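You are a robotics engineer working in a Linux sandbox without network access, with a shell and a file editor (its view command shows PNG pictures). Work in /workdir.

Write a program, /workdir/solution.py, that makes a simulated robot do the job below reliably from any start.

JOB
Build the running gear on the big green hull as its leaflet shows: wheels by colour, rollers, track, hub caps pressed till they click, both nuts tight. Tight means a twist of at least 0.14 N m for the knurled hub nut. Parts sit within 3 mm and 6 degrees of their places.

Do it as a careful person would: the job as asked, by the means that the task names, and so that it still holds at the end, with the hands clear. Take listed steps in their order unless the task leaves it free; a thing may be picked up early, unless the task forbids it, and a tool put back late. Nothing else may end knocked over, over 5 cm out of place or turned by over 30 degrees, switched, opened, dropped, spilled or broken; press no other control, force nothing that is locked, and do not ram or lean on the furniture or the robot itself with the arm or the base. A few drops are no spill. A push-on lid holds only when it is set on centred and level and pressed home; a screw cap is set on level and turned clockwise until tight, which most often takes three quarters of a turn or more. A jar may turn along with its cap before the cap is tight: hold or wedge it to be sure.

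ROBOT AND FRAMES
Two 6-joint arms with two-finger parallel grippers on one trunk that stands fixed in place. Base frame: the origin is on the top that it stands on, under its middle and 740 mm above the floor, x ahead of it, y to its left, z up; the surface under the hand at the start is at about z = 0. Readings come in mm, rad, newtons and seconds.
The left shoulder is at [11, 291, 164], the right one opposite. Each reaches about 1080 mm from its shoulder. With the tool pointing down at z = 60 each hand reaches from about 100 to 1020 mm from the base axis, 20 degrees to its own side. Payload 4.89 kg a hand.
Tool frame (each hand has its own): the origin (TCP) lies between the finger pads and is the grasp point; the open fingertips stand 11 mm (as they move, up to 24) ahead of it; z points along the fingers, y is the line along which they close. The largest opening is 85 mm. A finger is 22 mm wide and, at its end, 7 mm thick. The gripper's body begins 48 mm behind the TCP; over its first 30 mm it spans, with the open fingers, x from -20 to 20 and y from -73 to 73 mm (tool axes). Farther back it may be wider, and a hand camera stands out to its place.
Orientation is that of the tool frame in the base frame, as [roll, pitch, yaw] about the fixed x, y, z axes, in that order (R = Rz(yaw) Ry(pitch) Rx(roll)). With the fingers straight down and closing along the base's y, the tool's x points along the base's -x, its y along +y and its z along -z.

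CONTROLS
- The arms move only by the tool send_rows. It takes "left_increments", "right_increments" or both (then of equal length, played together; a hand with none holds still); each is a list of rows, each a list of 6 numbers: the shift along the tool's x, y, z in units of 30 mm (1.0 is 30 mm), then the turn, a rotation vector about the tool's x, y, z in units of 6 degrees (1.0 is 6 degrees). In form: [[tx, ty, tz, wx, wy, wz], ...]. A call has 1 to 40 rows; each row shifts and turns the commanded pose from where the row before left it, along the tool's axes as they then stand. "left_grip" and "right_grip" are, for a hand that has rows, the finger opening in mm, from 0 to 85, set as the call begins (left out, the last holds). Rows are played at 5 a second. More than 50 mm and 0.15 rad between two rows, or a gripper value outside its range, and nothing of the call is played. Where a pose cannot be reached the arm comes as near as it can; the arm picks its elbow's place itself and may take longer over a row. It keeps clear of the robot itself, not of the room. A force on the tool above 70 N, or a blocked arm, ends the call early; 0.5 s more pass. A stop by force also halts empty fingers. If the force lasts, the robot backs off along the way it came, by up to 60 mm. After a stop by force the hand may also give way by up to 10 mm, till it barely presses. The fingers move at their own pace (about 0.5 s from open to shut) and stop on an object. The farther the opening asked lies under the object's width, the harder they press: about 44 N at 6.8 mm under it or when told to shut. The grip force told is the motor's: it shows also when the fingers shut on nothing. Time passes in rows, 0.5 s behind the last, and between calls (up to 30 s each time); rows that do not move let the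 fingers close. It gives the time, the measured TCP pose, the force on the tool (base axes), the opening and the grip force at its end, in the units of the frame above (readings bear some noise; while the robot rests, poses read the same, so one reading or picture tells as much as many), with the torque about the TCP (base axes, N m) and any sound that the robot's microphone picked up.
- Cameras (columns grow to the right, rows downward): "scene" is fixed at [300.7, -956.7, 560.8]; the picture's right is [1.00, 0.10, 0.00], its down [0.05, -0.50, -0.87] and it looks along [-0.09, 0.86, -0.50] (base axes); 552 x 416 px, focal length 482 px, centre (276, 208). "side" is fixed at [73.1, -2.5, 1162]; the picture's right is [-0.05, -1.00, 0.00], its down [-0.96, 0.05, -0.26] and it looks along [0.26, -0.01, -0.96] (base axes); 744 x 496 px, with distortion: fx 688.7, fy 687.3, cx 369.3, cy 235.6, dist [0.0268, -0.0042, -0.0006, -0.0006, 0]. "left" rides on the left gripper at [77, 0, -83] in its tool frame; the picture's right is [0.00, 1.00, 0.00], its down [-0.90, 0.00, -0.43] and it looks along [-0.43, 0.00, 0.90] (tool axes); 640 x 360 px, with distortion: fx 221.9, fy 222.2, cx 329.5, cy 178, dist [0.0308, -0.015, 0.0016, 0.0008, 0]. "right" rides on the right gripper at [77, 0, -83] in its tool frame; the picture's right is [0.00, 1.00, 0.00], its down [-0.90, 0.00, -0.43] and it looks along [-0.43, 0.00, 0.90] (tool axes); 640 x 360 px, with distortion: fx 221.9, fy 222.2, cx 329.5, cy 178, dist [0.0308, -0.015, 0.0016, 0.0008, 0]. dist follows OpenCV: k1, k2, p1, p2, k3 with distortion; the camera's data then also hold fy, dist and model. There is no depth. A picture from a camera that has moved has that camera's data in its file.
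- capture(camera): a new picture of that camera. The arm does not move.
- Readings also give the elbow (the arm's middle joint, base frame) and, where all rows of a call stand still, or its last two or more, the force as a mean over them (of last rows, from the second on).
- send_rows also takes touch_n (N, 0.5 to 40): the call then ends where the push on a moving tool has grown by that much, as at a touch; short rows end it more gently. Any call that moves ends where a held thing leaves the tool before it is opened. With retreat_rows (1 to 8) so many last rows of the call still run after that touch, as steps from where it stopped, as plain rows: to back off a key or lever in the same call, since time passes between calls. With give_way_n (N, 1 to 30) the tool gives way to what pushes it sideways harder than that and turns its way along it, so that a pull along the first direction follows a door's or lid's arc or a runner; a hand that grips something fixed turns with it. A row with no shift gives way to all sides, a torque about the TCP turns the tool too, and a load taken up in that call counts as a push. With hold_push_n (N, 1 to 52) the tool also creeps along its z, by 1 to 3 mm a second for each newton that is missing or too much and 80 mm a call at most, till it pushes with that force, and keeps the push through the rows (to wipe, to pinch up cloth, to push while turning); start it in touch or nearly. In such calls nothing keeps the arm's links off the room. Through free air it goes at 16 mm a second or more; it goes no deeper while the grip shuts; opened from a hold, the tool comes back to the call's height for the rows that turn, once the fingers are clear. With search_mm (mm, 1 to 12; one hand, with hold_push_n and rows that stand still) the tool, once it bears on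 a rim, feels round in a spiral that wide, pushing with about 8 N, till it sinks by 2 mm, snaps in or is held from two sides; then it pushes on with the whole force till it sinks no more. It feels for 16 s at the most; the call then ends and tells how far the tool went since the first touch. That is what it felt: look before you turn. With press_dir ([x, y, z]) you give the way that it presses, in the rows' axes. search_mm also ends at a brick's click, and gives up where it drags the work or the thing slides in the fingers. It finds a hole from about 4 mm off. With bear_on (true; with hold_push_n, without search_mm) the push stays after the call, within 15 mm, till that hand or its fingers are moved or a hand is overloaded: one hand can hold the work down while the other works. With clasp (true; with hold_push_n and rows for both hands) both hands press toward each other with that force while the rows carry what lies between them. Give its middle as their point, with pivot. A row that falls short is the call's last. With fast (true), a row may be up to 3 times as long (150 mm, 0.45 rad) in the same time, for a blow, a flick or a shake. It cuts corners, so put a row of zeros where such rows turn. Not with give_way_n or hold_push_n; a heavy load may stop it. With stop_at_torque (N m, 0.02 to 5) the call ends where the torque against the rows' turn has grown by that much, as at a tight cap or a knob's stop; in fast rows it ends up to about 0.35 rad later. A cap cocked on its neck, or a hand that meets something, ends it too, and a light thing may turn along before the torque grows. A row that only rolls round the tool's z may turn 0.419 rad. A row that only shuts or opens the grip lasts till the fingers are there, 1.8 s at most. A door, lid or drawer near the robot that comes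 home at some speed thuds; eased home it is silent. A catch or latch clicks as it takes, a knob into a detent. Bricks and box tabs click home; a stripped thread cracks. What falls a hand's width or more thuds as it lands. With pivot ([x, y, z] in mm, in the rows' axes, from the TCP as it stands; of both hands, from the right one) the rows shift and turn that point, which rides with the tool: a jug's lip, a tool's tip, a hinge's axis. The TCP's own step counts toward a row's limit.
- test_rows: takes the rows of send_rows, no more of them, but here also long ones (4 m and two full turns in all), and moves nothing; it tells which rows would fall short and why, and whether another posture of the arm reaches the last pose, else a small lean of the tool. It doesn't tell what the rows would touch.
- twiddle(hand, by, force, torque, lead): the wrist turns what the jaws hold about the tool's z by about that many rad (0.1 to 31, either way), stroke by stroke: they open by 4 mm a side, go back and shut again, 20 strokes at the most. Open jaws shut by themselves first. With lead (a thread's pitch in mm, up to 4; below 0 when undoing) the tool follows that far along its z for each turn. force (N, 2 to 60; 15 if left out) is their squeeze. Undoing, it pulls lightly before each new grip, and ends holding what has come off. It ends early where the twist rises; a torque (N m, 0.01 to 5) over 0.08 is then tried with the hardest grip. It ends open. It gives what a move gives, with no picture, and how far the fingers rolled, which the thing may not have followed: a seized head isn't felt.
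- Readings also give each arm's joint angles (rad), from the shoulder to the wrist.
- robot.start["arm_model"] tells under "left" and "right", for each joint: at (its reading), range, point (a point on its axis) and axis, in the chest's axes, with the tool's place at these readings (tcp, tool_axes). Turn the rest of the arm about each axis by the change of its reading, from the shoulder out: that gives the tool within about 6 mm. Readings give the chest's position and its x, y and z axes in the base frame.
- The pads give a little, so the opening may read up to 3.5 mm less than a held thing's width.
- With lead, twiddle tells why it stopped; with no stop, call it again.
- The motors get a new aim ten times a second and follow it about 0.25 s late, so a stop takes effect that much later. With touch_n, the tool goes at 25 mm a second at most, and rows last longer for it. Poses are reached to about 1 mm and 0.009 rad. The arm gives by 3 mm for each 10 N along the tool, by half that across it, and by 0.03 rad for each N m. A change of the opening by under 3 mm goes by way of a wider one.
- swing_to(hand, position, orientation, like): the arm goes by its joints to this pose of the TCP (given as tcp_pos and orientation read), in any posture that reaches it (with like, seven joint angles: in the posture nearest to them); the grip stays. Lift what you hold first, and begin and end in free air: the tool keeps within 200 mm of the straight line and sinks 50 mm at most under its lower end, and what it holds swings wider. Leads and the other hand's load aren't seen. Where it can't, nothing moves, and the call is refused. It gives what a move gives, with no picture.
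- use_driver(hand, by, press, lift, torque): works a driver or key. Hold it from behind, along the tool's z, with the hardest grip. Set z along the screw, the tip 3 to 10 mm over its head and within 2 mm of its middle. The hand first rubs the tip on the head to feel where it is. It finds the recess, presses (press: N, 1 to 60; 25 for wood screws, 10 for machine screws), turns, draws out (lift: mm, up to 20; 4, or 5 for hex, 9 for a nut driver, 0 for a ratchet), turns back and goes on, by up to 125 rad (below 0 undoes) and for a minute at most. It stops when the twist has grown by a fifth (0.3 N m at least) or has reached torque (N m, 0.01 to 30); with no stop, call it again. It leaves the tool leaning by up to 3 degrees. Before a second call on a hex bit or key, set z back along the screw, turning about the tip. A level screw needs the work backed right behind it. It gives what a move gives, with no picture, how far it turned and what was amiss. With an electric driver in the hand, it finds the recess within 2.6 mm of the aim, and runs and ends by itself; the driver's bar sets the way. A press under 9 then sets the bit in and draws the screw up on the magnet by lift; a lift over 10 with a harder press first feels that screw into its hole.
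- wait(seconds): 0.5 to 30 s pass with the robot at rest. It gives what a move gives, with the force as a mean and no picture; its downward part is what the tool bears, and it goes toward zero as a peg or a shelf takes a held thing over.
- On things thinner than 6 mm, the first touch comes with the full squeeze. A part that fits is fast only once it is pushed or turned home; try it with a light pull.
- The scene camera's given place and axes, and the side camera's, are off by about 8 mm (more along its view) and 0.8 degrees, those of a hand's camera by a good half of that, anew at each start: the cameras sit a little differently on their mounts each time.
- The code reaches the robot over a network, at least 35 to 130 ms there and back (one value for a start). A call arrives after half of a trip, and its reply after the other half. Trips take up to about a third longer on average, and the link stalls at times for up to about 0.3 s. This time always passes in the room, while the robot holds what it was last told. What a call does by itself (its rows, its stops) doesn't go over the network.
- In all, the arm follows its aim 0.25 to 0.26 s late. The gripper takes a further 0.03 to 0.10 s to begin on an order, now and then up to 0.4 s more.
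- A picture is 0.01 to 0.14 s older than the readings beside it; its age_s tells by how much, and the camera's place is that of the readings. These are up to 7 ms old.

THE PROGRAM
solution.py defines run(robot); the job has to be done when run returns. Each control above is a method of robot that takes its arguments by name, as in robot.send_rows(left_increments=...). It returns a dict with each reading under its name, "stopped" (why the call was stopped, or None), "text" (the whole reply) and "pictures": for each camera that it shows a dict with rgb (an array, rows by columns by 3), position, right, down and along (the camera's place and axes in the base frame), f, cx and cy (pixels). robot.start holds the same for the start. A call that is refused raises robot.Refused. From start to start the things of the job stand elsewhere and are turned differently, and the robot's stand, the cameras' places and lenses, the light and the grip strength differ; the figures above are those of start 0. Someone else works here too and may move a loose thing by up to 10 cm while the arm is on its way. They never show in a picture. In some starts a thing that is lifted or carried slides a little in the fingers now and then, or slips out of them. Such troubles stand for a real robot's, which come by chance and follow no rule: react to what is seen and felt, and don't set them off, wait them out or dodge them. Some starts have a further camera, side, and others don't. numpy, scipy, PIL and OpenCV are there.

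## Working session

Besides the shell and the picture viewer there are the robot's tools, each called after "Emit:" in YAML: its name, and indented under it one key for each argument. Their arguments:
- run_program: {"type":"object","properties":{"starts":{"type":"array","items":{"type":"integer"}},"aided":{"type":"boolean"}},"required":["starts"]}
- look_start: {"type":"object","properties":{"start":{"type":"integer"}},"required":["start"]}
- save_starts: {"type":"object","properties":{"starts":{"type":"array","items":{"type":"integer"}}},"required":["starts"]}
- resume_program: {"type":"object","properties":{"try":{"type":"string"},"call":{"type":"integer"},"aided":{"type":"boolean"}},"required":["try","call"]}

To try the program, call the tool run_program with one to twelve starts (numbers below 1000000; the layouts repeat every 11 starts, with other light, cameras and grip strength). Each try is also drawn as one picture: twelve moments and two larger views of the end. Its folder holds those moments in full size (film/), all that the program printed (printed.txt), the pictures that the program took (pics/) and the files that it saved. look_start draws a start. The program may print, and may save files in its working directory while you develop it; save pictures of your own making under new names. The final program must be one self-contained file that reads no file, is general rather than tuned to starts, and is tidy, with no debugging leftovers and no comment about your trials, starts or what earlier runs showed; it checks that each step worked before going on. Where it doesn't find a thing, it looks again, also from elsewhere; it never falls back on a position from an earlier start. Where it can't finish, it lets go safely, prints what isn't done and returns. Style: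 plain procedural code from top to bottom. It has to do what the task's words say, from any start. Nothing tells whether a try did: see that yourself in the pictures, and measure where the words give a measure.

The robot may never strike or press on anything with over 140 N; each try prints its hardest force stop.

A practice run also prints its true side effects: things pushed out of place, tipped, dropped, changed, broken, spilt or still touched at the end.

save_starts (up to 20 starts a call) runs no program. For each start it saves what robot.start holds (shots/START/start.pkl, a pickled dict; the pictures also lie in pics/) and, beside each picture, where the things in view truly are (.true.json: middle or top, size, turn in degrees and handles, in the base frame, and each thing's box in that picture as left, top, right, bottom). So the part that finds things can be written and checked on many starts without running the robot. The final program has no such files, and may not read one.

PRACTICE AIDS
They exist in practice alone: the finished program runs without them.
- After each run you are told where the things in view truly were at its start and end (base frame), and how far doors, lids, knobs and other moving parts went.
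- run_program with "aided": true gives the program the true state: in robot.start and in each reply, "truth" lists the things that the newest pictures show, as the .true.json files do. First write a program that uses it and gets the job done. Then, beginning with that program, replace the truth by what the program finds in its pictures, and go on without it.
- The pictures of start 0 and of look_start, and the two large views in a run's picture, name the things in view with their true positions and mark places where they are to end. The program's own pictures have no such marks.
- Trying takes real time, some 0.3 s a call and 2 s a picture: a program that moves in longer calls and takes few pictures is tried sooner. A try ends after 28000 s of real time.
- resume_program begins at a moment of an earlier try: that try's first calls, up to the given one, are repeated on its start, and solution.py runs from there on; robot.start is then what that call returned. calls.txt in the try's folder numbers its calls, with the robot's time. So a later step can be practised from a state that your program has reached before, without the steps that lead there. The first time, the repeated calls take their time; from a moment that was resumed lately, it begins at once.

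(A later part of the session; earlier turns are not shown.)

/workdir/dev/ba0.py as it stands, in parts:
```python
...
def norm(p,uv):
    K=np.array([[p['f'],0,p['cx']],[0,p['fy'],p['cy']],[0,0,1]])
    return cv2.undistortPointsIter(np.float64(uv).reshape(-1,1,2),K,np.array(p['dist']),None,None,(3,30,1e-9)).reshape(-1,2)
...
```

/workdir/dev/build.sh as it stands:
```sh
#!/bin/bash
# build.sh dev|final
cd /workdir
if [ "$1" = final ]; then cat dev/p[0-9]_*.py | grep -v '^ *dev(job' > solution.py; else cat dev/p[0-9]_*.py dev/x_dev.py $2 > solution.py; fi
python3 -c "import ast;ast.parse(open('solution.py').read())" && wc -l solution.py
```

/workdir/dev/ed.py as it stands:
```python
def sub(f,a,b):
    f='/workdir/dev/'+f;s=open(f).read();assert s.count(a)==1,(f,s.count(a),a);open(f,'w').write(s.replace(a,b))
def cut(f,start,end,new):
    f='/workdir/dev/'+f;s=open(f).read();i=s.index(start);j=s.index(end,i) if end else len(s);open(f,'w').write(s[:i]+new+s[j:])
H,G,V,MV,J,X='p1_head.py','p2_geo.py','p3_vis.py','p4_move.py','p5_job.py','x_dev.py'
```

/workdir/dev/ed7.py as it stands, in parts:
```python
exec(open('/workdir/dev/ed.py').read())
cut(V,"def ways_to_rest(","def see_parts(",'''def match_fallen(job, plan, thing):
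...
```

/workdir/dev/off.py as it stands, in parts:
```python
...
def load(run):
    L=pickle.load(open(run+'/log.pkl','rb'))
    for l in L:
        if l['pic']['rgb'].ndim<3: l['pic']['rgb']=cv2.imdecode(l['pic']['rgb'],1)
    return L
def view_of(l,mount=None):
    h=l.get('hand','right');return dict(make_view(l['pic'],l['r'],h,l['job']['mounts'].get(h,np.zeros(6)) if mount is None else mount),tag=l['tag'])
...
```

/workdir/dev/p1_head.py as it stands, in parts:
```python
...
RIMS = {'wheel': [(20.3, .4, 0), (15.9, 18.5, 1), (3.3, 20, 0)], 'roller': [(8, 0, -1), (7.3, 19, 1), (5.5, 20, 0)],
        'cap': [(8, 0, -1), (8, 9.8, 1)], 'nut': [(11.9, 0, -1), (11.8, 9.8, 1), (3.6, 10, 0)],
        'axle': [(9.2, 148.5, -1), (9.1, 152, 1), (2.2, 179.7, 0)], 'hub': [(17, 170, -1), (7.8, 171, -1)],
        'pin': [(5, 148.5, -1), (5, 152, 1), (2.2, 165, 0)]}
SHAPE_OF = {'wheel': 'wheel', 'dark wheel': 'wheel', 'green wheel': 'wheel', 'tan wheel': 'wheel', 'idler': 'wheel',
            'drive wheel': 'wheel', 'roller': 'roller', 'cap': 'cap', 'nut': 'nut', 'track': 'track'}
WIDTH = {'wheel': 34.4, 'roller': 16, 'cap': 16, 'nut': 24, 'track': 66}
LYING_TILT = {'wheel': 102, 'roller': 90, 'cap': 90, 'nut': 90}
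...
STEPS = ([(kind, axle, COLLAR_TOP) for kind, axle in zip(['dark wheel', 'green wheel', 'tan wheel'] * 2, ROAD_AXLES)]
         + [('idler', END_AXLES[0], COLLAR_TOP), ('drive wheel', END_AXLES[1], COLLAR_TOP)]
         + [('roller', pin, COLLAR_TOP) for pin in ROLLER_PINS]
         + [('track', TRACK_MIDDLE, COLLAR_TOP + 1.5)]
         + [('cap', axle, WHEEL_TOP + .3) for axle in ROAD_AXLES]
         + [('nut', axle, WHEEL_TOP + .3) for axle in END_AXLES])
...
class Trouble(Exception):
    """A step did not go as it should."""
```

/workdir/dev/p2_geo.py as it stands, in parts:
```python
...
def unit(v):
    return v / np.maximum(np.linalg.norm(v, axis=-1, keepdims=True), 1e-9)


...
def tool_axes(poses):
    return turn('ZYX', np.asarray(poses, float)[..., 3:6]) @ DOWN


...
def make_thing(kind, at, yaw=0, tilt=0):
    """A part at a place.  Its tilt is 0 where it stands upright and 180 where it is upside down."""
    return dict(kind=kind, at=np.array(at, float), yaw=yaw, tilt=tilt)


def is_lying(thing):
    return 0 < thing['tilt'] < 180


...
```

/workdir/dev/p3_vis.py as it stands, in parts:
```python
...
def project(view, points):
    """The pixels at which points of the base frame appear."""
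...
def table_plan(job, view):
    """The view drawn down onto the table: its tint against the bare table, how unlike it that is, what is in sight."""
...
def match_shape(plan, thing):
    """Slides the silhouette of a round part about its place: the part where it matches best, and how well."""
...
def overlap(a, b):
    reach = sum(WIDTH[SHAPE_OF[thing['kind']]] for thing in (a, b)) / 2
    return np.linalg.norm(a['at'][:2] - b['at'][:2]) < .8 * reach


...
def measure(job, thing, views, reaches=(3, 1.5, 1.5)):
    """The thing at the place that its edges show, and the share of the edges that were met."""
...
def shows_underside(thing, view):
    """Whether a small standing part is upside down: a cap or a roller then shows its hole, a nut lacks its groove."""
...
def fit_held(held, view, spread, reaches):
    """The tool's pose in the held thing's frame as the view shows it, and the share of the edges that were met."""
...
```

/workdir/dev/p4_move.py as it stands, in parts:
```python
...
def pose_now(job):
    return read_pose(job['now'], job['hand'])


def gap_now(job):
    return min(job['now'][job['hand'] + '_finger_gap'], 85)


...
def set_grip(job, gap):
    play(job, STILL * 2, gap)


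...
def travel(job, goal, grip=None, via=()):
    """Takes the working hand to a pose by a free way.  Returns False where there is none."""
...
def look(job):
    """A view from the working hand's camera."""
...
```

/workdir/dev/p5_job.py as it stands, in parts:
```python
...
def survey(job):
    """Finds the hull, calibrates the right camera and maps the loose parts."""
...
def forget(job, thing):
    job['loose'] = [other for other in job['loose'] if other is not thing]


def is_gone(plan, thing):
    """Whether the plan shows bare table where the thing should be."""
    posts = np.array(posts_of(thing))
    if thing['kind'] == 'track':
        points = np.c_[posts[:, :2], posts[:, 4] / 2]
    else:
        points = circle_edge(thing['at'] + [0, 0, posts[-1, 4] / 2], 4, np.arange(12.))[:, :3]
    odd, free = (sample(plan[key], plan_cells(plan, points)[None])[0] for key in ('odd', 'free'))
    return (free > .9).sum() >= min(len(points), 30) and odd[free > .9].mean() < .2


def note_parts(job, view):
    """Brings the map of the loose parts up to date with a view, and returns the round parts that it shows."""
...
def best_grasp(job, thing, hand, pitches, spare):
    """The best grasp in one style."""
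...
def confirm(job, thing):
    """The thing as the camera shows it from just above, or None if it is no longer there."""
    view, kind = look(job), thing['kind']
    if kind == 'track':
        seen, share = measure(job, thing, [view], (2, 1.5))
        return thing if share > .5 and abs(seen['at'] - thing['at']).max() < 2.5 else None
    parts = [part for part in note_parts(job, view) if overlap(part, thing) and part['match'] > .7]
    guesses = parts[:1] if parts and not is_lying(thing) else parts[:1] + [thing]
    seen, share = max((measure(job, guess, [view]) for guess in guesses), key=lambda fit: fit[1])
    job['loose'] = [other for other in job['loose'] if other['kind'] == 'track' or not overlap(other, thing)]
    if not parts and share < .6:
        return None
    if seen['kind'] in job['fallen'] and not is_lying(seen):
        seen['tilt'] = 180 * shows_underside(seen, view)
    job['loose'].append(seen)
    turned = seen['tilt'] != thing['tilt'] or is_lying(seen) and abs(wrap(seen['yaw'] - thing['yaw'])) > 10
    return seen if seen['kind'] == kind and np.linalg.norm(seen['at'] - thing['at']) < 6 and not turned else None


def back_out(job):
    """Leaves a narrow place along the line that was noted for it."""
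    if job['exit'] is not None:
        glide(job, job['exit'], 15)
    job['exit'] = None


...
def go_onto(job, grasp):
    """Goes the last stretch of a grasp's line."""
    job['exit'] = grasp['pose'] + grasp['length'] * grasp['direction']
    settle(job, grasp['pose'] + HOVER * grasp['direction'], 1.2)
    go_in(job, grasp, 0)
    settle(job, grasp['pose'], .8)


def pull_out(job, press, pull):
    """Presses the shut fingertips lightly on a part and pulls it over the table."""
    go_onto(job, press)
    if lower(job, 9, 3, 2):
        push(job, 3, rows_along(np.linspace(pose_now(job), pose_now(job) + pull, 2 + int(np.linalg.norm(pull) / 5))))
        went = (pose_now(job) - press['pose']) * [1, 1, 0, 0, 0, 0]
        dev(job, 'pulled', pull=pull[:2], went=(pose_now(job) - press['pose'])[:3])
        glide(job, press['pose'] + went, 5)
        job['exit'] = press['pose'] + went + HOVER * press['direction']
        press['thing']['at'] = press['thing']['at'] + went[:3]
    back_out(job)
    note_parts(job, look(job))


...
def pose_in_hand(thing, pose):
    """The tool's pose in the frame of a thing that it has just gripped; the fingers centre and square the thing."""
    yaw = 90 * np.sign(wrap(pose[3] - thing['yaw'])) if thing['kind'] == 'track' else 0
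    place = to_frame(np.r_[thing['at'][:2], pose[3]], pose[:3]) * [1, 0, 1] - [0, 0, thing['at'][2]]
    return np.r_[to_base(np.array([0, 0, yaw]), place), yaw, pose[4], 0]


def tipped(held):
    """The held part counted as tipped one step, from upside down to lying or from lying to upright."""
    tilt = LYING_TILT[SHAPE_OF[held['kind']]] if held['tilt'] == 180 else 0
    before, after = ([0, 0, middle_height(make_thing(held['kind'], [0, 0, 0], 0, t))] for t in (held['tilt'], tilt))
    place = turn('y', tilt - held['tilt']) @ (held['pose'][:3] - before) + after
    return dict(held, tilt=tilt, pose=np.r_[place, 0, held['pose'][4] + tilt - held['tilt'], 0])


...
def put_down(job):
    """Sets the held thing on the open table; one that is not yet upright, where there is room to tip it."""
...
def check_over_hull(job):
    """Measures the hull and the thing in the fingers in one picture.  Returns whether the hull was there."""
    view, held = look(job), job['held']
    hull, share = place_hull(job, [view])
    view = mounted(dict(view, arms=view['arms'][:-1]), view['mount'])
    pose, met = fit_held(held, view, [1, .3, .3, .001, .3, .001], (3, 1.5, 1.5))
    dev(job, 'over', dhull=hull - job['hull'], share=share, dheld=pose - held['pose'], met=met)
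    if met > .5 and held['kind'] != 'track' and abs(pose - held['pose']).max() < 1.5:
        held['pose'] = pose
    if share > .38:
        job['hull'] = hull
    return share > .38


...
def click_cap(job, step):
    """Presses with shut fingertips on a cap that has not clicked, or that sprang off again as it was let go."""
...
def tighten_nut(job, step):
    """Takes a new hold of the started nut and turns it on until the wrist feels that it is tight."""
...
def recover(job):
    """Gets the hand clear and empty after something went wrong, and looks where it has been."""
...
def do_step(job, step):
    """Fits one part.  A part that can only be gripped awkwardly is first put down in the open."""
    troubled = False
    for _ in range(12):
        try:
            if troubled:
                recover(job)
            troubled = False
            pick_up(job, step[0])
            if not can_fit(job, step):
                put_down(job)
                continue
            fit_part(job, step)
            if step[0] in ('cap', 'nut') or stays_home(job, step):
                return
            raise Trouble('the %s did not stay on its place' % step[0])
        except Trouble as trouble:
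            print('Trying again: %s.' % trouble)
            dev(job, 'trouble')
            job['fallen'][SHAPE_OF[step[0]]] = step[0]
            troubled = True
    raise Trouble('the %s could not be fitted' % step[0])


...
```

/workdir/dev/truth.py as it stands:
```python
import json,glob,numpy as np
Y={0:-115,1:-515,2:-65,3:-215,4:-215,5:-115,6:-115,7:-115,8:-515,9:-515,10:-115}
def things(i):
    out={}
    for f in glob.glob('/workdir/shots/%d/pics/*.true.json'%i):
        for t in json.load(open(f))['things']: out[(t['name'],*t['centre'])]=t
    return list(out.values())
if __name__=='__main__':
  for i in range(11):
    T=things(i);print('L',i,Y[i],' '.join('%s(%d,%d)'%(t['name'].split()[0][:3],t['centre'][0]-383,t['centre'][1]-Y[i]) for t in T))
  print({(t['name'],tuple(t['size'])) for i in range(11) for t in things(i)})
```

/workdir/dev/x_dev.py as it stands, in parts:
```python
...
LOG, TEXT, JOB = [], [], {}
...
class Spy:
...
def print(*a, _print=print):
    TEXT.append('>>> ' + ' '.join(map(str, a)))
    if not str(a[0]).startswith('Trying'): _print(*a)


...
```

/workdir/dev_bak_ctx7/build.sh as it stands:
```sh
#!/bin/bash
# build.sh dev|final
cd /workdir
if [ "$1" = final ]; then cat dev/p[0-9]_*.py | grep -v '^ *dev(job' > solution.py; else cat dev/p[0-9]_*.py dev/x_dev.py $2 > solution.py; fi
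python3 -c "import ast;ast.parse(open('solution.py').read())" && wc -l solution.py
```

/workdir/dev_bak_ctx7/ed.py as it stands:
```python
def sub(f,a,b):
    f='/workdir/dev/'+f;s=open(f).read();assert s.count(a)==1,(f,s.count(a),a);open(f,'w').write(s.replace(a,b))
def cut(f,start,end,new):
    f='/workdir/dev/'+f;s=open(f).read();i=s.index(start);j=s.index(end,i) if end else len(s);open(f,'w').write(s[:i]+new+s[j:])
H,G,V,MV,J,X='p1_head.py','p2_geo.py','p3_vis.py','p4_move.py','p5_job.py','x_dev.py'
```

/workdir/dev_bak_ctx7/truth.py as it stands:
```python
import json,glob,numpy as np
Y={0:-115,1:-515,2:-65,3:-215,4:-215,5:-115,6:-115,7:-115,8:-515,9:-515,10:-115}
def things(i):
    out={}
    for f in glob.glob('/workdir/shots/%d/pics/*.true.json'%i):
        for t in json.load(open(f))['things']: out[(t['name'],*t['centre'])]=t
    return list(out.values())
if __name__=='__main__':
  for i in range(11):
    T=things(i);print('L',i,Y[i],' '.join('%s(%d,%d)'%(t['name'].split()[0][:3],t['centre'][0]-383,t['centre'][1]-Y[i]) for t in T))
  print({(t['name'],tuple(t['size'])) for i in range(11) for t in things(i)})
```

View /tmp/a.png

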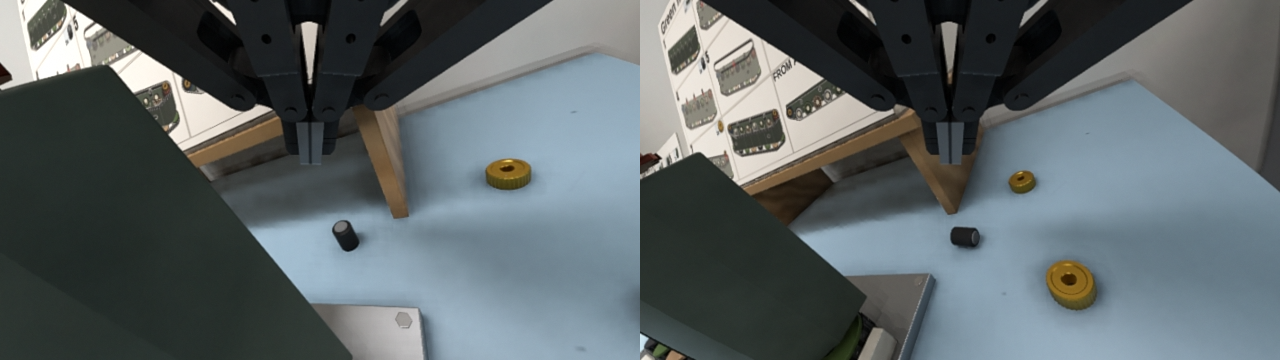

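```bash
cd /workdir; cat > dev/t76.py <<'EOF'
exec(open('/workdir/dev/off.py').read());np.set_printoptions(precision=1)
cv2.setNumThreads(1)
KEY={'road':'tan wheel','idle':'idler','toot':'drive wheel','retu':'roller','hub ':'cap'}
R=[]
for d in sorted(sum([glob.glob('/workdir/runs/'+a) for a in sys.argv[2:]],[])):
  for l in load(d):
    if not (l['tag']=='confirm' or l['tag'].startswith('close')): continue
    v=view_of(l); job=l['job']; aim=v['pose'][:3]+85*tool_axes(v['pose'])[:,2]
    if l['tag']!='confirm': aim=job['loose'][-1]['at']
    if l['truth']:
        T=[t for t in l['truth'] if np.linalg.norm(t['centre'][:2]-aim[:2])<22 and t['name'][:4] in KEY]
        if not T or d.endswith('19_start1') and 470<l['n']<590: continue
        th=make_thing(KEY[T[0]['name'][:4]],np.r_[T[0]['centre'][:2],0]); tilt=T[0]['tilt']
    else:
        th=min(job['loose'],key=lambda t:np.linalg.norm(t['at'][:2]-aim[:2])); tilt=0
        if th['kind']=='track' or np.linalg.norm(th['at'][:2]-aim[:2])>40: continue
    th=make_thing(th['kind'],th['at']); plan=table_plan(job,v); shape=SHAPE_OF[th['kind']]
    if plan is None: continue
    post=[(0,0)]+[(y,LYING_TILT[shape]) for y in range(0,180,15)]
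    if shape=='wheel': post+=[(y+180,t or 180) for y,t in post]
    F=[match_shape(plan,dict(th,yaw=y,tilt=t)) for y,t in post]; up=F[0]
    F=sorted(F[1:],key=lambda p:-p['match']); F=[p for k,p in enumerate(F) if k<4 or not is_lying(p)]
    m,s=measure(job,up,[v]); s2=measure(job,up,[v],(2,1.5))[1]
    b=max([(p['match']+measure(job,p,[v],(2,1.5))[1],p['tilt']) for p in F])
    und=shape!='wheel' and bool(shows_underside(m,v)); e=th['at']-v['place']
    R.append(dict(d=d[-11:],n=l['n'],shape=shape,kind=th['kind'],tilt=tilt,m=up['match'],s=s,margin=b[0]-up['match']-s2,bt=b[1],und=und,r=up['range'],ob=np.degrees(np.arctan2(np.hypot(*e[:2]),-e[2]))))
pickle.dump(R,open(sys.argv[1],'wb'))
EOF
(python3 dev/t76.py /tmp/r1.pkl '020_start4*' '020_start5[0-2]' & python3 dev/t76.py /tmp/r2.pkl '020_start5[3-6]' '018_*' '019_*'; wait); cat > dev/t77.py <<'EOF'
import pickle,numpy as np
R=pickle.load(open('/tmp/r1.pkl','rb'))+pickle.load(open('/tmp/r2.pkl','rb'))
for sh in ('wheel','roller','cap','nut'):
    U=[r for r in R if r['shape']==sh and r['tilt']<20 and r['m']>.55]
    print(sh,'upright',len(U),'share',np.round(np.percentile([r['s'] for r in U],[0,2,10,50]),2),'und',[(r['d'],r['n'],round(r['ob'])) for r in U if r['und']])
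    print('   top margins',[(round(float(r['margin']),2),r['bt'],round(float(r['s']),2),round(r['ob'])) for r in sorted(U,key=lambda r:-r['margin'])[:7]])
    for name,lo,hi in (('lying',20,160),('inv',160,200)):
        print('  ',name,sorted([(round(float(r['margin']),2),round(float(r['s']),2))+(('U',) if r['und'] else ()) for r in R if r['shape']==sh and lo<r['tilt']<hi]))
EOF
python3 dev/t77.py
```

```text
wheel upright 118 share [0.45 0.57 0.61 0.73] und []
   top margins [(-0.03, 180, 0.57, 24), (-0.07, 102, 0.78, 27), (-0.07, 180, 0.68, 24), (-0.08, 102, 0.58, 24), (-0.08, 102, 0.56, 24), (-0.1, 102, 0.66, 24), (-0.1, 180, 0.73, 13)]
   lying [(0.03, 0.38), (0.11, 0.39), (0.35, 0.4), (0.36, 0.35), (0.45, 0.46), (0.49, 0.39), (0.67, 0.35), (0.73, 0.43)]
   inv [(0.33, 0.42), (0.37, 0.28), (0.4, 0.41), (0.41, 0.37), (0.42, 0.34), (0.47, 0.25), (0.47, 0.31), (0.48, 0.32), (0.48, 0.41), (0.49, 0.3), (0.52, 0.23), (0.53, 0.28), (0.54, 0.21), (0.54, 0.41), (0.55, 0.21), (0.55, 0.26), (0.55, 0.32), (0.59, 0.34), (0.61, 0.35), (0.62, 0.21), (0.62, 0.29), (0.67, 0.26), (0.72, 0.19), (0.84, 0.27), (1.06, 0.29), (1.1, 0.19)]
roller upright 51 share [0.29 0.65 0.71 0.88] und [('/019_start1', 274, 24), ('/019_start1', 279, 24), ('/019_start3', 273, 23), ('/019_start3', 278, 17)]
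   top margins [(0.11, 90, 0.29, 24), (-0.02, 90, 0.85, 47), (-0.02, 90, 0.9, 44), (-0.05, 90, 0.89, 38), (-0.06, 90, 0.65, 24), (-0.06, 90, 0.65, 23), (-0.09, 90, 0.65, 24)]
   lying [(0.0, 0.0), (0.28, 0.49), (0.33, 0.47), (0.33, 0.53), (0.4, 0.53), (0.4, 0.57), (0.48, 0.63), (0.49, 0.56), (0.51, 0.57), (0.62, 0.47), (0.62, 0.5), (0.71, 0.33), (0.85, 0.4)]
   inv [(-0.12, 0.68, 'U'), (-0.01, 0.65, 'U')]
cap upright 82 share [0.57 0.59 0.62 0.74] und []
   top margins [(0.15, 90, 0.62, 25), (0.12, 90, 0.67, 39), (0.11, 90, 0.7, 26), (0.11, 90, 0.62, 25), (0.09, 90, 0.65, 25), (0.09, 90, 0.62, 24), (0.09, 90, 0.62, 24)]
   lying [(0.09, 0.8)]
   inv [(-0.43, 0.81, 'U'), (-0.28, 0.97, 'U'), (-0.24, 0.75, 'U'), (-0.23, 0.88, 'U'), (-0.21, 0.88, 'U'), (-0.18, 0.8, 'U'), (0.0, 0.0)]
nut upright 29 share [0.58 0.61 0.69 0.78] und []
   top margins [(-0.17, 90, 0.74, 42), (-0.22, 90, 0.64, 25), (-0.22, 90, 0.58, 25), (-0.24, 90, 0.65, 26), (-0.26, 90, 0.71, 23), (-0.26, 90, 0.7, 24), (-0.27, 90, 0.72, 24)]
   lying []
   inv []
```

```bash
cd /workdir; cat > dev/t78.py <<'EOF'
exec(open('/workdir/dev/off.py').read());np.set_printoptions(precision=1)
R=pickle.load(open('/tmp/r1.pkl','rb'))+pickle.load(open('/tmp/r2.pkl','rb'))
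U=sorted([r for r in R if r['shape']=='cap' and r['tilt']<20 and r['m']>.55],key=lambda r:-r['margin']); print(np.round([r['margin'] for r in U],2))
S=[]
for r in U[:6]+U[20:80:10]:
    l=[l for l in load('/workdir/runs/'+r['d'].split('/')[-1]) if l['n']==r['n']][0]; v=view_of(l); aim=v['pose'][:3]+85*tool_axes(v['pose'])[:,2]
    S.append((v,min(l['job']['loose'],key=lambda t:np.linalg.norm(t['at'][:2]-aim[:2]))['at'],0,l['job']))
for d,ns in (('019_start0',(165,194)),('019_start0',(214,233)),('019_start1',(161,173)),('019_start1',(198,216)),('019_start3',(196,216))):
    for l in load('/workdir/runs/'+d):
        if ns[0]<l['n']<ns[1] and l['tag']=='confirm':
            v=view_of(l); aim=v['pose'][:3]+85*tool_axes(v['pose'])[:,2]; S.append((v,min(l['job']['loose'],key=lambda t:np.linalg.norm(t['at'][:2]-aim[:2]))['at'],90,l['job']))
for d,ks in (('018_start0',(51,)),('018_start2',(45,46))):
    L=load('/workdir/runs/'+d)
    for k in ks: S.append((view_of(L[k]),L[k]['job']['loose'][-1]['at'],90,L[k]['job']))
pickle.dump(S,open('/tmp/caps.pkl','wb'))
ims=[cv2.resize(cv2.getRectSubPix(v['rgb'][:,:,::-1].copy(),(44,44),tuple(map(float,project(v,at+[0,0,6]))))[::-1,::-1],(220,220),interpolation=2) for v,at,_,_ in S]
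print(len(ims)); ims+=[ims[0]*0]*(-len(ims)%6)
cv2.imwrite('/tmp/a.png',np.vstack([np.hstack(ims[k:k+6]) for k in range(0,len(ims),6)]))
EOF
python3 dev/t78.py
```

```text
[ 0.1  0.1  0.1  0.1  0.1  0.1  0.1  0.1  0.1  0.1  0.1  0.   0.   0.   0.   0.  -0.  -0.  -0.  -0.  -0.  -0.  -0.  -0.1 -0.1 -0.1 -0.1 -0.1 -0.1 -0.1 -0.1 -0.1 -0.1
 -0.1 -0.1 -0.1 -0.1 -0.1 -0.1 -0.1 -0.1 -0.1 -0.1 -0.2 -0.2 -0.2 -0.2 -0.2 -0.2 -0.2 -0.2 -0.2 -0.2 -0.2 -0.2 -0.2 -0.2 -0.2 -0.3 -0.3 -0.3 -0.3 -0.3 -0.3 -0.3 -0.3
 -0.3 -0.3 -0.3 -0.3 -0.3 -0.3 -0.3 -0.4 -0.4 -0.4 -0.4 -0.4 -0.6 -0.7 -0.7 -0.8]
24
```

View /tmp/a.png

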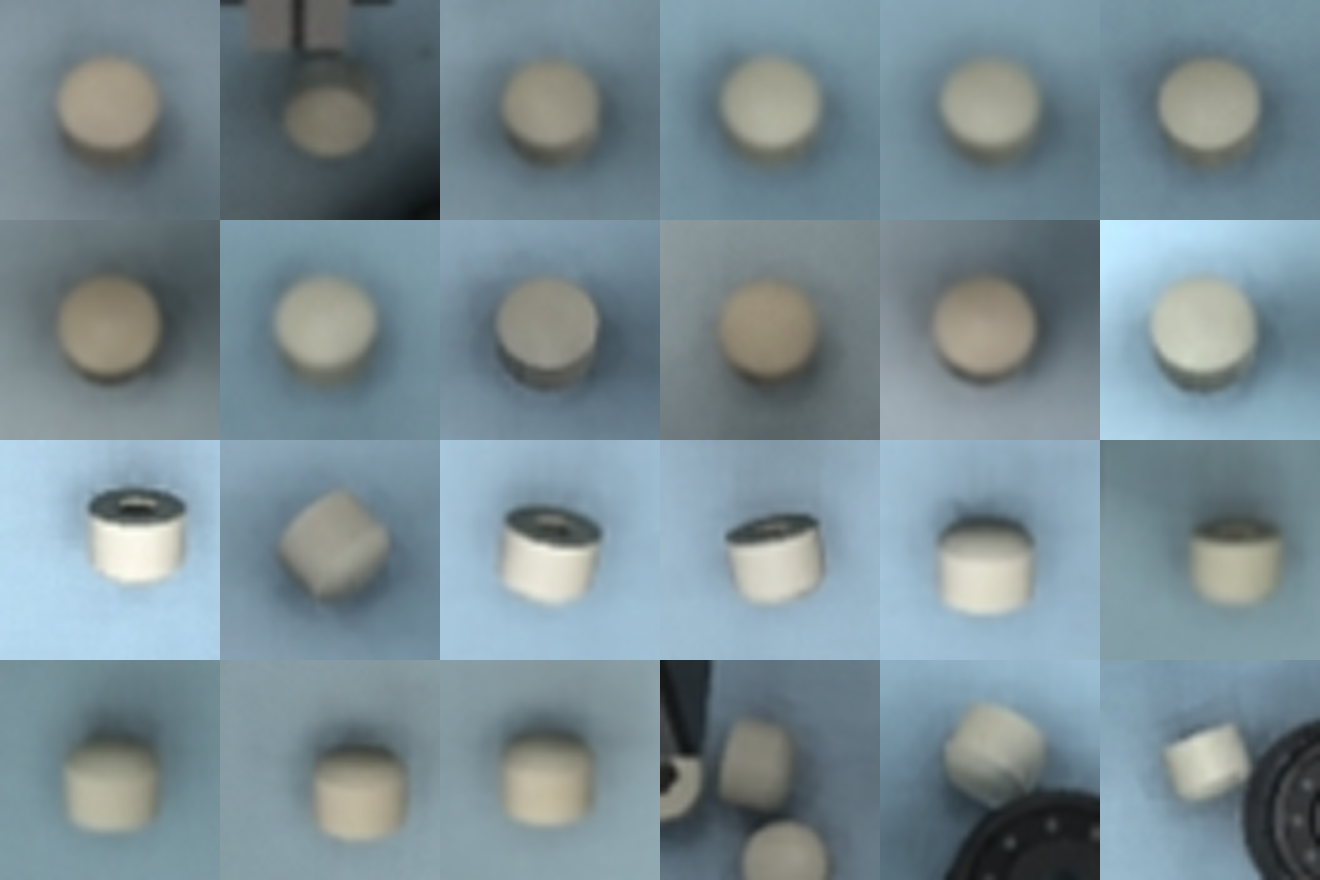

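```bash
cd /workdir; cat > dev/t79.py <<'EOF'
exec(open('/workdir/dev/off.py').read());np.set_printoptions(precision=2)
import os
if not os.path.exists('/tmp/caps2.pkl'):
    S=[s for s in pickle.load(open('/tmp/caps.pkl','rb')) if s[2]]
    for d in sorted(glob.glob('/workdir/runs/020_*')):
        for l in load(d):
            if l['tag']=='confirm':
                v=view_of(l); aim=v['pose'][:3]+85*tool_axes(v['pose'])[:,2]; th=min(l['job']['loose'],key=lambda t:np.linalg.norm(t['at'][:2]-aim[:2]))
                if th['kind']=='cap' and np.linalg.norm(th['at'][:2]-aim[:2])<40: S.append((v,th['at'],0,l['job']))
    T=[]
    for v,at,tilt,job in S:
        plan=table_plan(job,v); up=match_shape(plan,make_thing('cap',at))
        ly=sorted([match_shape(plan,make_thing('cap',at,y,90)) for y in range(0,180,15)],key=lambda p:-p['match'])[:5]
        if max(up['match'],ly[0]['match'])>.55: T.append((v,up,max(p['match']+measure(job,p,[v],(2,1.5))[1] for p in ly),tilt,{k:job[k] for k in ('hull','bench')}))
    pickle.dump(T,open('/tmp/caps2.pkl','wb'))
T=pickle.load(open('/tmp/caps2.pkl','rb')); base=None
for rims in ([(8,0,-1),(8,9.8,1)],[(8,0,-1),(8,9.8,0)],[(8,9.8,0)],[(7.8,10.2,0)],[(8,9.8,1),(7.7,10,-1)]):
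    RIMS['cap']=rims; F=[measure(job,up,[v],(2,1.5)) for v,up,ly,t,job in T]
    mg=np.array([ly-up['match']-f[1] for (v,up,ly,t,job),f in zip(T,F)]); L=np.array([t[3]>0 for t in T]); sh=np.array([f[1] for f in F])
    P=np.array([(f[0]['at']-t[0]['place'])[:2]@unit((t[1]['at']-t[0]['place'])[:2]) for f,t in zip(F,T)]); base=P if base is None else base
    print(rims,'shift %.2f+-%.2f'%((P-base)[~L].mean(),(P-base)[~L].std())); print('  up',np.sort(mg[~L])[::-1][:8],'sh',np.sort(sh[~L])[:5],'\n  ly',np.sort(mg[L]),'sh',np.sort(sh[L]))
EOF
python3 dev/t79.py
```

```text
[(8, 0, -1), (8, 9.8, 1)] shift 0.00+-0.00
  up [0.15 0.12 0.11 0.11 0.09 0.09 0.09 0.08] sh [0.6  0.6  0.6  0.62 0.62] 
  ly [-0.08  0.06  0.07  0.1   0.12  0.13  0.13  0.16  0.22  0.28  0.33  0.46] sh [0.55 0.56 0.6  0.62 0.62 0.65 0.68 0.68 0.68 0.7  0.72 0.8 ]
[(8, 0, -1), (8, 9.8, 0)] shift 0.29+-0.33
  up [ 0.01 -0.01 -0.04 -0.05 -0.07 -0.07 -0.08 -0.09] sh [0.67 0.67 0.7  0.71 0.71] 
  ly [0.03 0.05 0.12 0.14 0.17 0.18 0.19 0.19 0.2  0.28 0.3  0.43] sh [0.47 0.49 0.58 0.58 0.61 0.62 0.65 0.69 0.69 0.69 0.75 0.75]
[(8, 9.8, 0)] shift 0.18+-0.33
  up [ 0.05 -0.04 -0.09 -0.1  -0.12 -0.12 -0.14 -0.14] sh [0.6  0.68 0.72 0.72 0.72] 
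  ly [-0.    0.03  0.03  0.04  0.06  0.07  0.15  0.18  0.19  0.21  0.26  0.34] sh [0.57 0.57 0.62 0.65 0.68 0.7  0.7  0.72 0.72 0.72 0.75 0.88]
[(7.8, 10.2, 0)] shift -0.10+-0.36
  up [-0.07 -0.11 -0.11 -0.12 -0.12 -0.14 -0.14 -0.15] sh [0.82 0.85 0.87 0.87 0.87] 
  ly [-0.02  0.04  0.04  0.05  0.06  0.07  0.11  0.12  0.12  0.2   0.32  0.34] sh [0.55 0.65 0.67 0.67 0.67 0.69 0.69 0.72 0.72 0.74 0.77 0.87]
[(8, 9.8, 1), (7.7, 10, -1)] shift -0.17+-0.35
  up [-0.07 -0.09 -0.09 -0.11 -0.12 -0.13 -0.14 -0.14] sh [0.69 0.85 0.85 0.85 0.85] 
  ly [0.01 0.01 0.03 0.07 0.09 0.1  0.11 0.12 0.14 0.17 0.24 0.37] sh [0.58 0.62 0.64 0.64 0.65 0.67 0.67 0.69 0.77 0.77 0.79 0.9 ]
```

```bash
cd /workdir; sed -i 's/^for rims in .*/for rims in ([(8,0,-1),(8,9.8,1)],[(8,0,-1),(8,9.8,1),(7.7,10,-1)],[(8,0,-1),(8,9.8,1),(7.8,9.8,-1)],[(8,0,-1),(7.8,10.2,0)],[(8,0,-1),(8,9.8,1),(7.6,10.2,-1)]):/' dev/t79.py; python3 dev/t79.py
cat > dev/t80.py <<'EOF'
exec(open('/workdir/dev/off.py').read());np.set_printoptions(precision=2)
S=[]
for d in sorted(glob.glob('/workdir/runs/020_*')):
    for l in load(d):
        if l['tag']=='check_over_hull' and l['job']['held']['kind']=='cap': S.append((view_of(l),l['job']['held']))
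base=None
for rims in ([(8,0,-1),(8,9.8,1)],[(8,0,-1),(8,9.8,1),(7.7,10,-1)],[(8,0,-1),(8,9.8,1),(7.8,9.8,-1)]):
    RIMS['cap']=rims; F=[fit_held(h,v,[1,.3,.3,.001,.3,.001],(3,1.5,1.5)) for v,h in S]
    D=np.array([f[0]-h['pose'] for f,(v,h) in zip(F,S)])[:,:3]; print(rims,D.mean(0),D.std(0),np.sort([f[1] for f in F])[[0,1,2,7,36]])
EOF
python3 dev/t80.py
```

```text
[(8, 0, -1), (8, 9.8, 1)] shift 0.00+-0.00
  up [0.15 0.12 0.11 0.11 0.09 0.09 0.09 0.08] sh [0.6  0.6  0.6  0.62 0.62] 
  ly [-0.08  0.06  0.07  0.1   0.12  0.13  0.13  0.16  0.22  0.28  0.33  0.46] sh [0.55 0.56 0.6  0.62 0.62 0.65 0.68 0.68 0.68 0.7  0.72 0.8 ]
[(8, 0, -1), (8, 9.8, 1), (7.7, 10, -1)] shift -0.09+-0.33
  up [ 0.02  0.02 -0.   -0.01 -0.03 -0.04 -0.05 -0.05] sh [0.7  0.7  0.72 0.74 0.74] 
  ly [0.09 0.11 0.13 0.15 0.16 0.19 0.2  0.21 0.24 0.24 0.24 0.4 ] sh [0.41 0.56 0.59 0.59 0.61 0.63 0.63 0.65 0.67 0.69 0.72 0.74]
[(8, 0, -1), (8, 9.8, 1), (7.8, 9.8, -1)] shift 0.07+-0.31
  up [-0.   -0.02 -0.05 -0.06 -0.06 -0.08 -0.08 -0.1 ] sh [0.68 0.72 0.74 0.78 0.78] 
  ly [0.05 0.1  0.11 0.13 0.14 0.16 0.19 0.26 0.27 0.29 0.3  0.4 ] sh [0.35 0.5  0.59 0.59 0.61 0.61 0.62 0.63 0.67 0.69 0.78 0.8 ]
[(8, 0, -1), (7.8, 10.2, 0)] shift -0.03+-0.35
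  up [ 0.02  0.   -0.   -0.02 -0.03 -0.04 -0.08 -0.08] sh [0.7  0.74 0.76 0.76 0.76] 
  ly [0.07 0.09 0.11 0.14 0.15 0.16 0.17 0.2  0.21 0.21 0.27 0.44] sh [0.44 0.52 0.57 0.61 0.63 0.65 0.65 0.67 0.67 0.68 0.76 0.76]
[(8, 0, -1), (8, 9.8, 1), (7.6, 10.2, -1)] shift -0.22+-0.35
  up [0.07 0.06 0.05 0.05 0.02 0.02 0.01 0.01] sh [0.67 0.67 0.68 0.7  0.7 ] 
  ly [0.04 0.08 0.14 0.15 0.16 0.17 0.2  0.2  0.21 0.23 0.3  0.43] sh [0.44 0.49 0.58 0.58 0.6  0.64 0.66 0.67 0.7  0.7  0.73 0.75]
[(8, 0, -1), (8, 9.8, 1)] [-0.44  0.08  0.08] [0.42 0.18 0.1 ] [0.46 0.46 0.52 0.65 0.84]
[(8, 0, -1), (8, 9.8, 1), (7.7, 10, -1)] [-0.23  0.05  0.05] [0.49 0.17 0.09] [0.43 0.48 0.53 0.59 0.75]
[(8, 0, -1), (8, 9.8, 1), (7.8, 9.8, -1)] [-0.3   0.06  0.07] [0.45 0.17 0.1 ] [0.4  0.52 0.55 0.61 0.79]
```

```bash
cd /workdir; cat > /tmp/e.py <<'EOF'
exec(open('/workdir/dev/ed.py').read())
sub(H,"""'cap': [(8, 0, -1), (8, 9.8, 1)], 'nut'""","""'cap': [(8, 0, -1), (8, 9.8, 1), (7.8, 9.8, -1)], 'nut'""")
sub(J,"""    job['loose'] = [other for other in job['loose'] if other['kind'] == 'track' or not overlap(other, thing)]
    if not parts and share < .6:
        return None
    if seen['kind'] in job['fallen'] and not is_lying(seen):
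""","""    if share < .55 and suspect_fall(job, kind):
        return confirm(job, thing)
    job['loose'] = [other for other in job['loose'] if other['kind'] == 'track' or not overlap(other, thing)]
    if not parts and share < .6:
        return None
    if SHAPE_OF[seen['kind']] != 'wheel' and not is_lying(seen):
""")
sub(J,"""def is_gone(plan, thing):
""",'''def suspect_fall(job, kind):
    """Notes that a part of this kind may have fallen over.  Returns whether this is news for its shape."""
    news = SHAPE_OF[kind] not in job['fallen']
    job['fallen'][SHAPE_OF[kind]] = kind
    return news


def is_gone(plan, thing):
''')
sub(J,"""            job['fallen'][SHAPE_OF[step[0]]] = step[0]
""","""            suspect_fall(job, step[0])
""")
sub(J,"""    back_out(job)
    note_parts(job, look(job))


def reach_for""","""    back_out(job)
    suspect_fall(job, press['thing']['kind'])
    note_parts(job, look(job))


def reach_for""")
sub(J,"""    if met > .5 and held['kind'] != 'track' and""","""    if met < .4 and held['kind'] != 'track' and suspect_fall(job, held['kind']):
        raise Trouble('the %s does not sit right in the fingers' % held['kind'])
    if met > .5 and held['kind'] != 'track' and""")
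EOF
python3 /tmp/e.py; grep -n -A24 '^def confirm' dev/p5_job.py
```

```text
270:def confirm(job, thing):
271-    """The thing as the camera shows it from just above, or None if it is no longer there."""
272-    view, kind = look(job), thing['kind']
273-    if kind == 'track':
274-        seen, share = measure(job, thing, [view], (2, 1.5))
275-        return thing if share > .5 and abs(seen['at'] - thing['at']).max() < 2.5 else None
276-    parts = [part for part in note_parts(job, view) if overlap(part, thing) and part['match'] > .7]
277-    guesses = parts[:1] if parts and not is_lying(thing) else parts[:1] + [thing]
278-    seen, share = max((measure(job, guess, [view]) for guess in guesses), key=lambda fit: fit[1])
279-    if share < .55 and suspect_fall(job, kind):
280-        return confirm(job, thing)
281-    job['loose'] = [other for other in job['loose'] if other['kind'] == 'track' or not overlap(other, thing)]
282-    if not parts and share < .6:
283-        return None
284-    if SHAPE_OF[seen['kind']] != 'wheel' and not is_lying(seen):
285-        seen['tilt'] = 180 * shows_underside(seen, view)
286-    job['loose'].append(seen)
287-    turned = seen['tilt'] != thing['tilt'] or is_lying(seen) and abs(wrap(seen['yaw'] - thing['yaw'])) > 10
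288-    return seen if seen['kind'] == kind and np.linalg.norm(seen['at'] - thing['at']) < 6 and not turned else None
289-
290-
291-def back_out(job):
292-    """Leaves a narrow place along the line that was noted for it."""
293-    if job['exit'] is not None:
294-        glide(job, job['exit'], 15)
```

```bash
cd /workdir; cat > /tmp/e.py <<'EOF'
exec(open('/workdir/dev/ed.py').read())
sub(J,"""    if SHAPE_OF[seen['kind']] != 'wheel' and not is_lying(seen):
""","""    if SHAPE_OF[kind] != 'wheel' and seen['kind'] in job['fallen'] and not is_lying(seen):
""")
sub(J,"""    suspect_fall(job, press['thing']['kind'])
""","""    if press['thing']['kind'] == 'roller':
        suspect_fall(job, 'roller')
""")
sub(J,'''    """Presses the shut fingertips lightly on a part and pulls it over the table."""''','''    """Presses the shut fingertips lightly on a part and pulls it over the table.  A roller may topple by it."""''')
sub(J,'''    """The thing as the camera shows it from just above, or None if it is no longer there."""''','''    """The thing as the camera shows it from just above, or None if it is not there as it was thought to be."""''')
EOF
python3 /tmp/e.py
cat > dev/e8.py <<'EOF'

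def run(robot):
    global plan_grasp
    job = dict(robot=Spy(robot), now=robot.start, hand='right', heard='', mounts={}, hull=None, bench=None, fitted=[], loose=[], fallen={}, held=None, exit=None, blocked=[])
    JOB.update(n=0, t0=0, real={}); out = open('probe.txt', 'w')
    def P(*a): out.write(' '.join(map(str, a)) + '\n'); out.flush()
    _plan = plan_grasp; FOCUS = [None]
    def plan_grasp(job, things):
        if FOCUS[0] is None: return _plan(job, things)
        g = _plan(job, sorted(things, key=lambda t: np.linalg.norm(t['at'][:2] - FOCUS[0][:2]))[:1]); return g
    _put = put_down
    def put2(job):
        _put(job); FOCUS[0] = job['loose'][-1]['at']
    globals()['put_down'] = put2
    try:
        survey(job)
        for k in (0, 8, 12, 6, 18):
            step = STEPS[k]; kind = step[0]; FOCUS[0] = None; JOB['bad'] = 0
            try:
                gs = [best_grasp(job, th, 'right', [52], 14) for th in job['loose'] if th['kind'] == kind]
                grasp = max(gs, key=lambda g: g['merit']); th = grasp['thing']
                if k != 6 and grasp['room'] > 4 and travel(job, grasp['pose'] + grasp['length'] * grasp['direction'], grasp['gap']):
                    go_onto(job, grasp); pose = pose_now(job); set_grip(job, 0); forget(job, th)
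                    if abs(gap_now(job) - WIDTH[SHAPE_OF[kind]]) > 3: P('missed', kind); set_grip(job, 50); back_out(job)
                    else:
                        job['held'] = dict(kind=kind, tilt=180, pose=pose_in_hand(th, pose)); back_out(job)
                        job['held'] = tipped(job['held']); put_down(job); job['loose'][-1]['tilt'] = 0
                        P(kind, 'upset at', FOCUS[0], 't', job['now']['time'], 'n', JOB['n'])
                do_step(job, step)
                if kind == 'cap': click_cap(job, step)
                if kind == 'nut': tighten_nut(job, step)
                job['fitted'].append(step); P('   fitted', kind, job['now']['time'], JOB['n'], job['fallen'])
            except Trouble as e:
                P('trouble', e); recover(job)
    except Exception:
        P(traceback.format_exc())
    out.close(); pickle.dump(LOG, open('log.pkl', 'wb')); pickle.dump(JOB.get('calls'), open('calls.pkl', 'wb')); open('log.txt', 'w').write('\n'.join(TEXT) + '\n')
EOF
dev/build.sh dev dev/e8.py
```

```text
1891 solution.py
```

Emit:
run_program:
  starts: [4,5,8,10]
  aided: true

```text
start 4: the program ran to its end; ended at 775 s after 390 calls; force stops 0; side effects: none; picture: runs/022_start4/film.png
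truly, at the start (base frame, mm): road wheel middle [334.0, 166.0, 10.0], turned -85.0 degrees; road wheel middle [242.0, 67.0, 10.0], turned -119.0 degrees; road wheel middle [472.0, 131.0, 10.0], turned 86.0 degrees; road wheel middle [431.0, 56.0, 10.0], turned 9.0 degrees; road wheel middle [334.0, 47.0, 10.0], turned 140.0 degrees; road wheel middle [171.0, 117.0, 10.0], turned -90.0 degrees; idler wheel middle [636.0, 89.0, 10.0], turned -11.0 degrees; toothed drive wheel middle [575.0, 177.0, 10.0], turned 29.0 degrees; return roller middle [516.0, -379.0, 10.0], turned -88.0 degrees; return roller middle [390.0, -538.0, 10.0], turned -84.0 degrees; return roller middle [385.0, -491.0, 10.0], turned 8.0 degrees; moulded track middle [262.0, -200.0, 9.0], turned -98.0 degrees; hub cap middle [310.0, -501.0, 6.0], turned -112.0 degrees; hub cap middle [165.0, -390.0, 6.0], turned 151.0 degrees; hub cap middle [120.0, -534.0, 6.0], turned 63.0 degrees; hub cap middle [277.0, -458.0, 6.0], turned -124.0 degrees
truly, at the end (base frame, mm): road wheel middle [383.0, -87.0, 162.0], turned -85.0 degrees; road wheel middle [330.0, 97.0, 10.0], turned -119.0 degrees; road wheel middle [472.0, 131.0, 10.0], turned 86.0 degrees; road wheel middle [431.0, 56.0, 10.0], turned 9.0 degrees; road wheel middle [334.0, 47.0, 10.0], turned 140.0 degrees; road wheel middle [171.0, 117.0, 10.0], turned -90.0 degrees; idler wheel middle [404.0, -41.0, 162.0], turned 29.0 degrees; toothed drive wheel middle [575.0, 177.0, 10.0], turned 29.0 degrees; return roller middle [516.0, -379.0, 10.0], turned -88.0 degrees; return roller middle [413.0, -113.0, 162.0], turned -61.0 degrees; return roller middle [385.0, -491.0, 10.0], turned 8.0 degrees; moulded track middle [262.0, -200.0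, 9.0], turned -98.0 degrees; hub cap middle [310.0, -501.0, 6.0], turned -112.0 degrees; hub cap middle [165.0, -390.0, 6.0], turned 151.0 degrees; hub cap middle [120.0, -534.0, 6.0], turned 63.0 degrees; hub cap middle [277.0, -458.0, 6.0], turned -124.0 degrees

start 5: the program ran to its end; ended at 1172 s after 554 calls; force stops 0; side effects: none; picture: runs/022_start5/film.png
truly, at the start (base frame, mm): road wheel middle [317.0, 239.0, 10.0], turned 42.0 degrees; road wheel middle [194.0, 151.0, 10.0], turned -58.0 degrees; road wheel middle [455.0, 290.0, 10.0], turned -102.0 degrees; road wheel middle [500.0, 142.0, 10.0], turned 178.0 degrees; road wheel middle [447.0, 204.0, 10.0], turned -104.0 degrees; road wheel middle [272.0, 159.0, 10.0], turned 66.0 degrees; idler wheel middle [648.0, 159.0, 10.0], turned 34.0 degrees; toothed drive wheel middle [545.0, 269.0, 10.0], turned 180.0 degrees; return roller middle [454.0, -383.0, 10.0], turned -157.0 degrees; return roller middle [503.0, -316.0, 10.0], turned -57.0 degrees; return roller middle [466.0, -434.0, 10.0], turned 31.0 degrees; moulded track middle [207.0, -87.0, 9.0], turned -110.0 degrees; hub cap middle [270.0, -343.0, 6.0], turned -155.0 degrees; hub cap middle [407.0, -444.0, 6.0], turned -128.0 degrees; hub cap middle [188.0, -376.0, 6.0], turned 62.0 degrees; hub cap middle [311.0, -352.0, 6.0], turned 60.0 degrees
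truly, at the end (base frame, mm): road wheel middle [317.0, 239.0, 10.0], turned 42.0 degrees; road wheel middle [194.0, 151.0, 10.0], turned -58.0 degrees; road wheel middle [455.0, 290.0, 10.0], turned -102.0 degrees; road wheel middle [384.0, 13.0, 162.0], turned -149.0 degrees; road wheel middle [447.0, 204.0, 10.0], turned -104.0 degrees; road wheel middle [272.0, 159.0, 10.0], turned 66.0 degrees; idler wheel middle [406.0, 59.0, 162.0], turned 74.0 degrees; toothed drive wheel middle [545.0, 269.0, 10.0], turned 180.0 degrees; return roller middle [454.0, -383.0, 10.0], turned -157.0 degrees; return roller middle [503.0, -316.0, 10.0], turned -57.0 degrees; return roller middle [415.0, -12.0, 162.0], turned 143.0 degrees; moulded track middle [207.0, -87.0, 9.0], turned -110.0 degrees; hub cap middle [270.0, -343.0, 6.0], turned -155.0 degrees; hub cap middle [407.0, -444.0, 6.0], turned -128.0 degrees; hub cap middle [188.0, -376.0, 6.0], turned 62.0 degrees; hub cap middle [311.0, -352.0, 6.0], turned 60.0 degrees

start 8: the program ran to its end; ended at 1046 s after 512 calls; force stops 0; side effects: none; picture: runs/022_start8/film.png
truly, at the start (base frame, mm): road wheel middle [343.0, -170.0, 10.0], turned -99.0 degrees; road wheel middle [190.0, -289.0, 10.0], turned -76.0 degrees; road wheel middle [417.0, -146.0, 10.0], turned -115.0 degrees; road wheel middle [434.0, -225.0, 10.0], turned -102.0 degrees; road wheel middle [300.0, -233.0, 10.0], turned -87.0 degrees; road wheel middle [225.0, -163.0, 10.0], turned 20.0 degrees; idler wheel middle [561.0, -201.0, 10.0], turned -78.0 degrees; toothed drive wheel middle [485.0, -73.0, 10.0], turned 65.0 degrees; return roller middle [467.0, -809.0, 10.0], turned -56.0 degrees; return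 roller middle [284.0, -774.0, 10.0], turned 167.0 degrees; return roller middle [491.0, -874.0, 10.0], turned 27.0 degrees; moulded track middle [273.0, -477.0, 9.0], turned -91.0 degrees; hub cap middle [125.0, -779.0, 6.0], turned 50.0 degrees; hub cap middle [194.0, -847.0, 6.0], turned 156.0 degrees; hub cap middle [265.0, -857.0, 6.0], turned -122.0 degrees; hub cap middle [283.0, -736.0, 6.0], turned 140.0 degrees
truly, at the end (base frame, mm): road wheel middle [382.0, -387.0, 162.0], turned -72.0 degrees; road wheel middle [190.0, -289.0, 10.0], turned -76.0 degrees; road wheel middle [417.0, -146.0, 10.0], turned -115.0 degrees; road wheel middle [434.0, -225.0, 10.0], turned -102.0 degrees; road wheel middle [300.0, -233.0, 10.0], turned -87.0 degrees; road wheel middle [225.0, -163.0, 10.0], turned 20.0 degrees; idler wheel middle [404.0, -341.0, 162.0], turned -57.0 degrees; toothed drive wheel middle [485.0, -73.0, 10.0], turned 65.0 degrees; return roller middle [467.0, -809.0, 10.0], turned -56.0 degrees; return roller middle [414.0, -412.0, 162.0], turned 109.0 degrees; return roller middle [491.0, -874.0, 10.0], turned 27.0 degrees; moulded track middle [273.0, -477.0, 9.0], turned -91.0 degrees; hub cap middle [383.0, -387.0, 178.0], turned 53.0 degrees; hub cap middle [194.0, -847.0, 6.0], turned 156.0 degrees; hub cap middle [265.0, -857.0, 6.0], turned -122.0 degrees; hub cap middle [283.0, -736.0, 6.0], turned 140.0 degrees

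start 10: the program ran to its end; ended at 1522 s after 615 calls; force stops 0; side effects: none; picture: runs/022_start10/film.png
truly, at the start (base frame, mm): road wheel middle [340.0, 254.0, 10.0], turned -104.0 degrees; road wheel middle [64.0, 99.0, 10.0], turned -136.0 degrees; road wheel middle [329.0, 338.0, 10.0], turned -105.0 degrees; road wheel middle [400.0, 164.0, 10.0], turned -77.0 degrees; road wheel middle [227.0, 147.0, 10.0], turned -94.0 degrees; road wheel middle [137.0, 162.0, 10.0], turned -31.0 degrees; idler wheel middle [532.0, 153.0, 10.0], turned -79.0 degrees; toothed drive wheel middle [577.0, 224.0, 10.0], turned 53.0 degrees; return roller middle [510.0, -287.0, 10.0], turned -83.0 degrees; return roller middle [435.0, -429.0, 10.0], turned -87.0 degrees; return roller middle [479.0, -374.0, 10.0], turned 7.0 degrees; moulded track middle [191.0, -191.0, 9.0], turned -98.0 degrees; hub cap middle [294.0, -171.0, 6.0], turned -176.0 degrees; hub cap middle [312.0, -337.0, 6.0], turned 58.0 degrees; hub cap middle [275.0, -415.0, 6.0], turned -108.0 degrees; hub cap middle [318.0, -243.0, 6.0], turned 126.0 degrees
truly, at the end (base frame, mm): road wheel middle [340.0, 254.0, 10.0], turned -104.0 degrees; road wheel middle [64.0, 99.0, 10.0], turned -136.0 degrees; road wheel middle [329.0, 338.0, 10.0], turned -105.0 degrees; road wheel middle [382.0, 14.0, 162.0], turned -93.0 degrees; road wheel middle [227.0, 146.0, 10.0], turned -94.0 degrees; road wheel middle [137.0, 162.0, 10.0], turned -31.0 degrees; idler wheel middle [404.0, 59.0, 162.0], turned -39.0 degrees; toothed drive wheel middle [577.0, 224.0, 10.0], turned 53.0 degrees; return roller middle [413.0, -12.0, 162.0], turned -112.0 degrees; return roller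 middle [339.0, -102.0, 8.0], turned 0.0 degrees; return roller middle [479.0, -374.0, 10.0], turned 7.0 degrees; moulded track middle [191.0, -191.0, 9.0], turned -98.0 degrees; hub cap middle [294.0, -171.0, 6.0], turned -176.0 degrees; hub cap middle [312.0, -337.0, 6.0], turned 58.0 degrees; hub cap middle [390.0, -447.0, 8.0], turned -74.0 degrees; hub cap middle [382.0, 13.0, 178.0], turned 146.0 degrees
```

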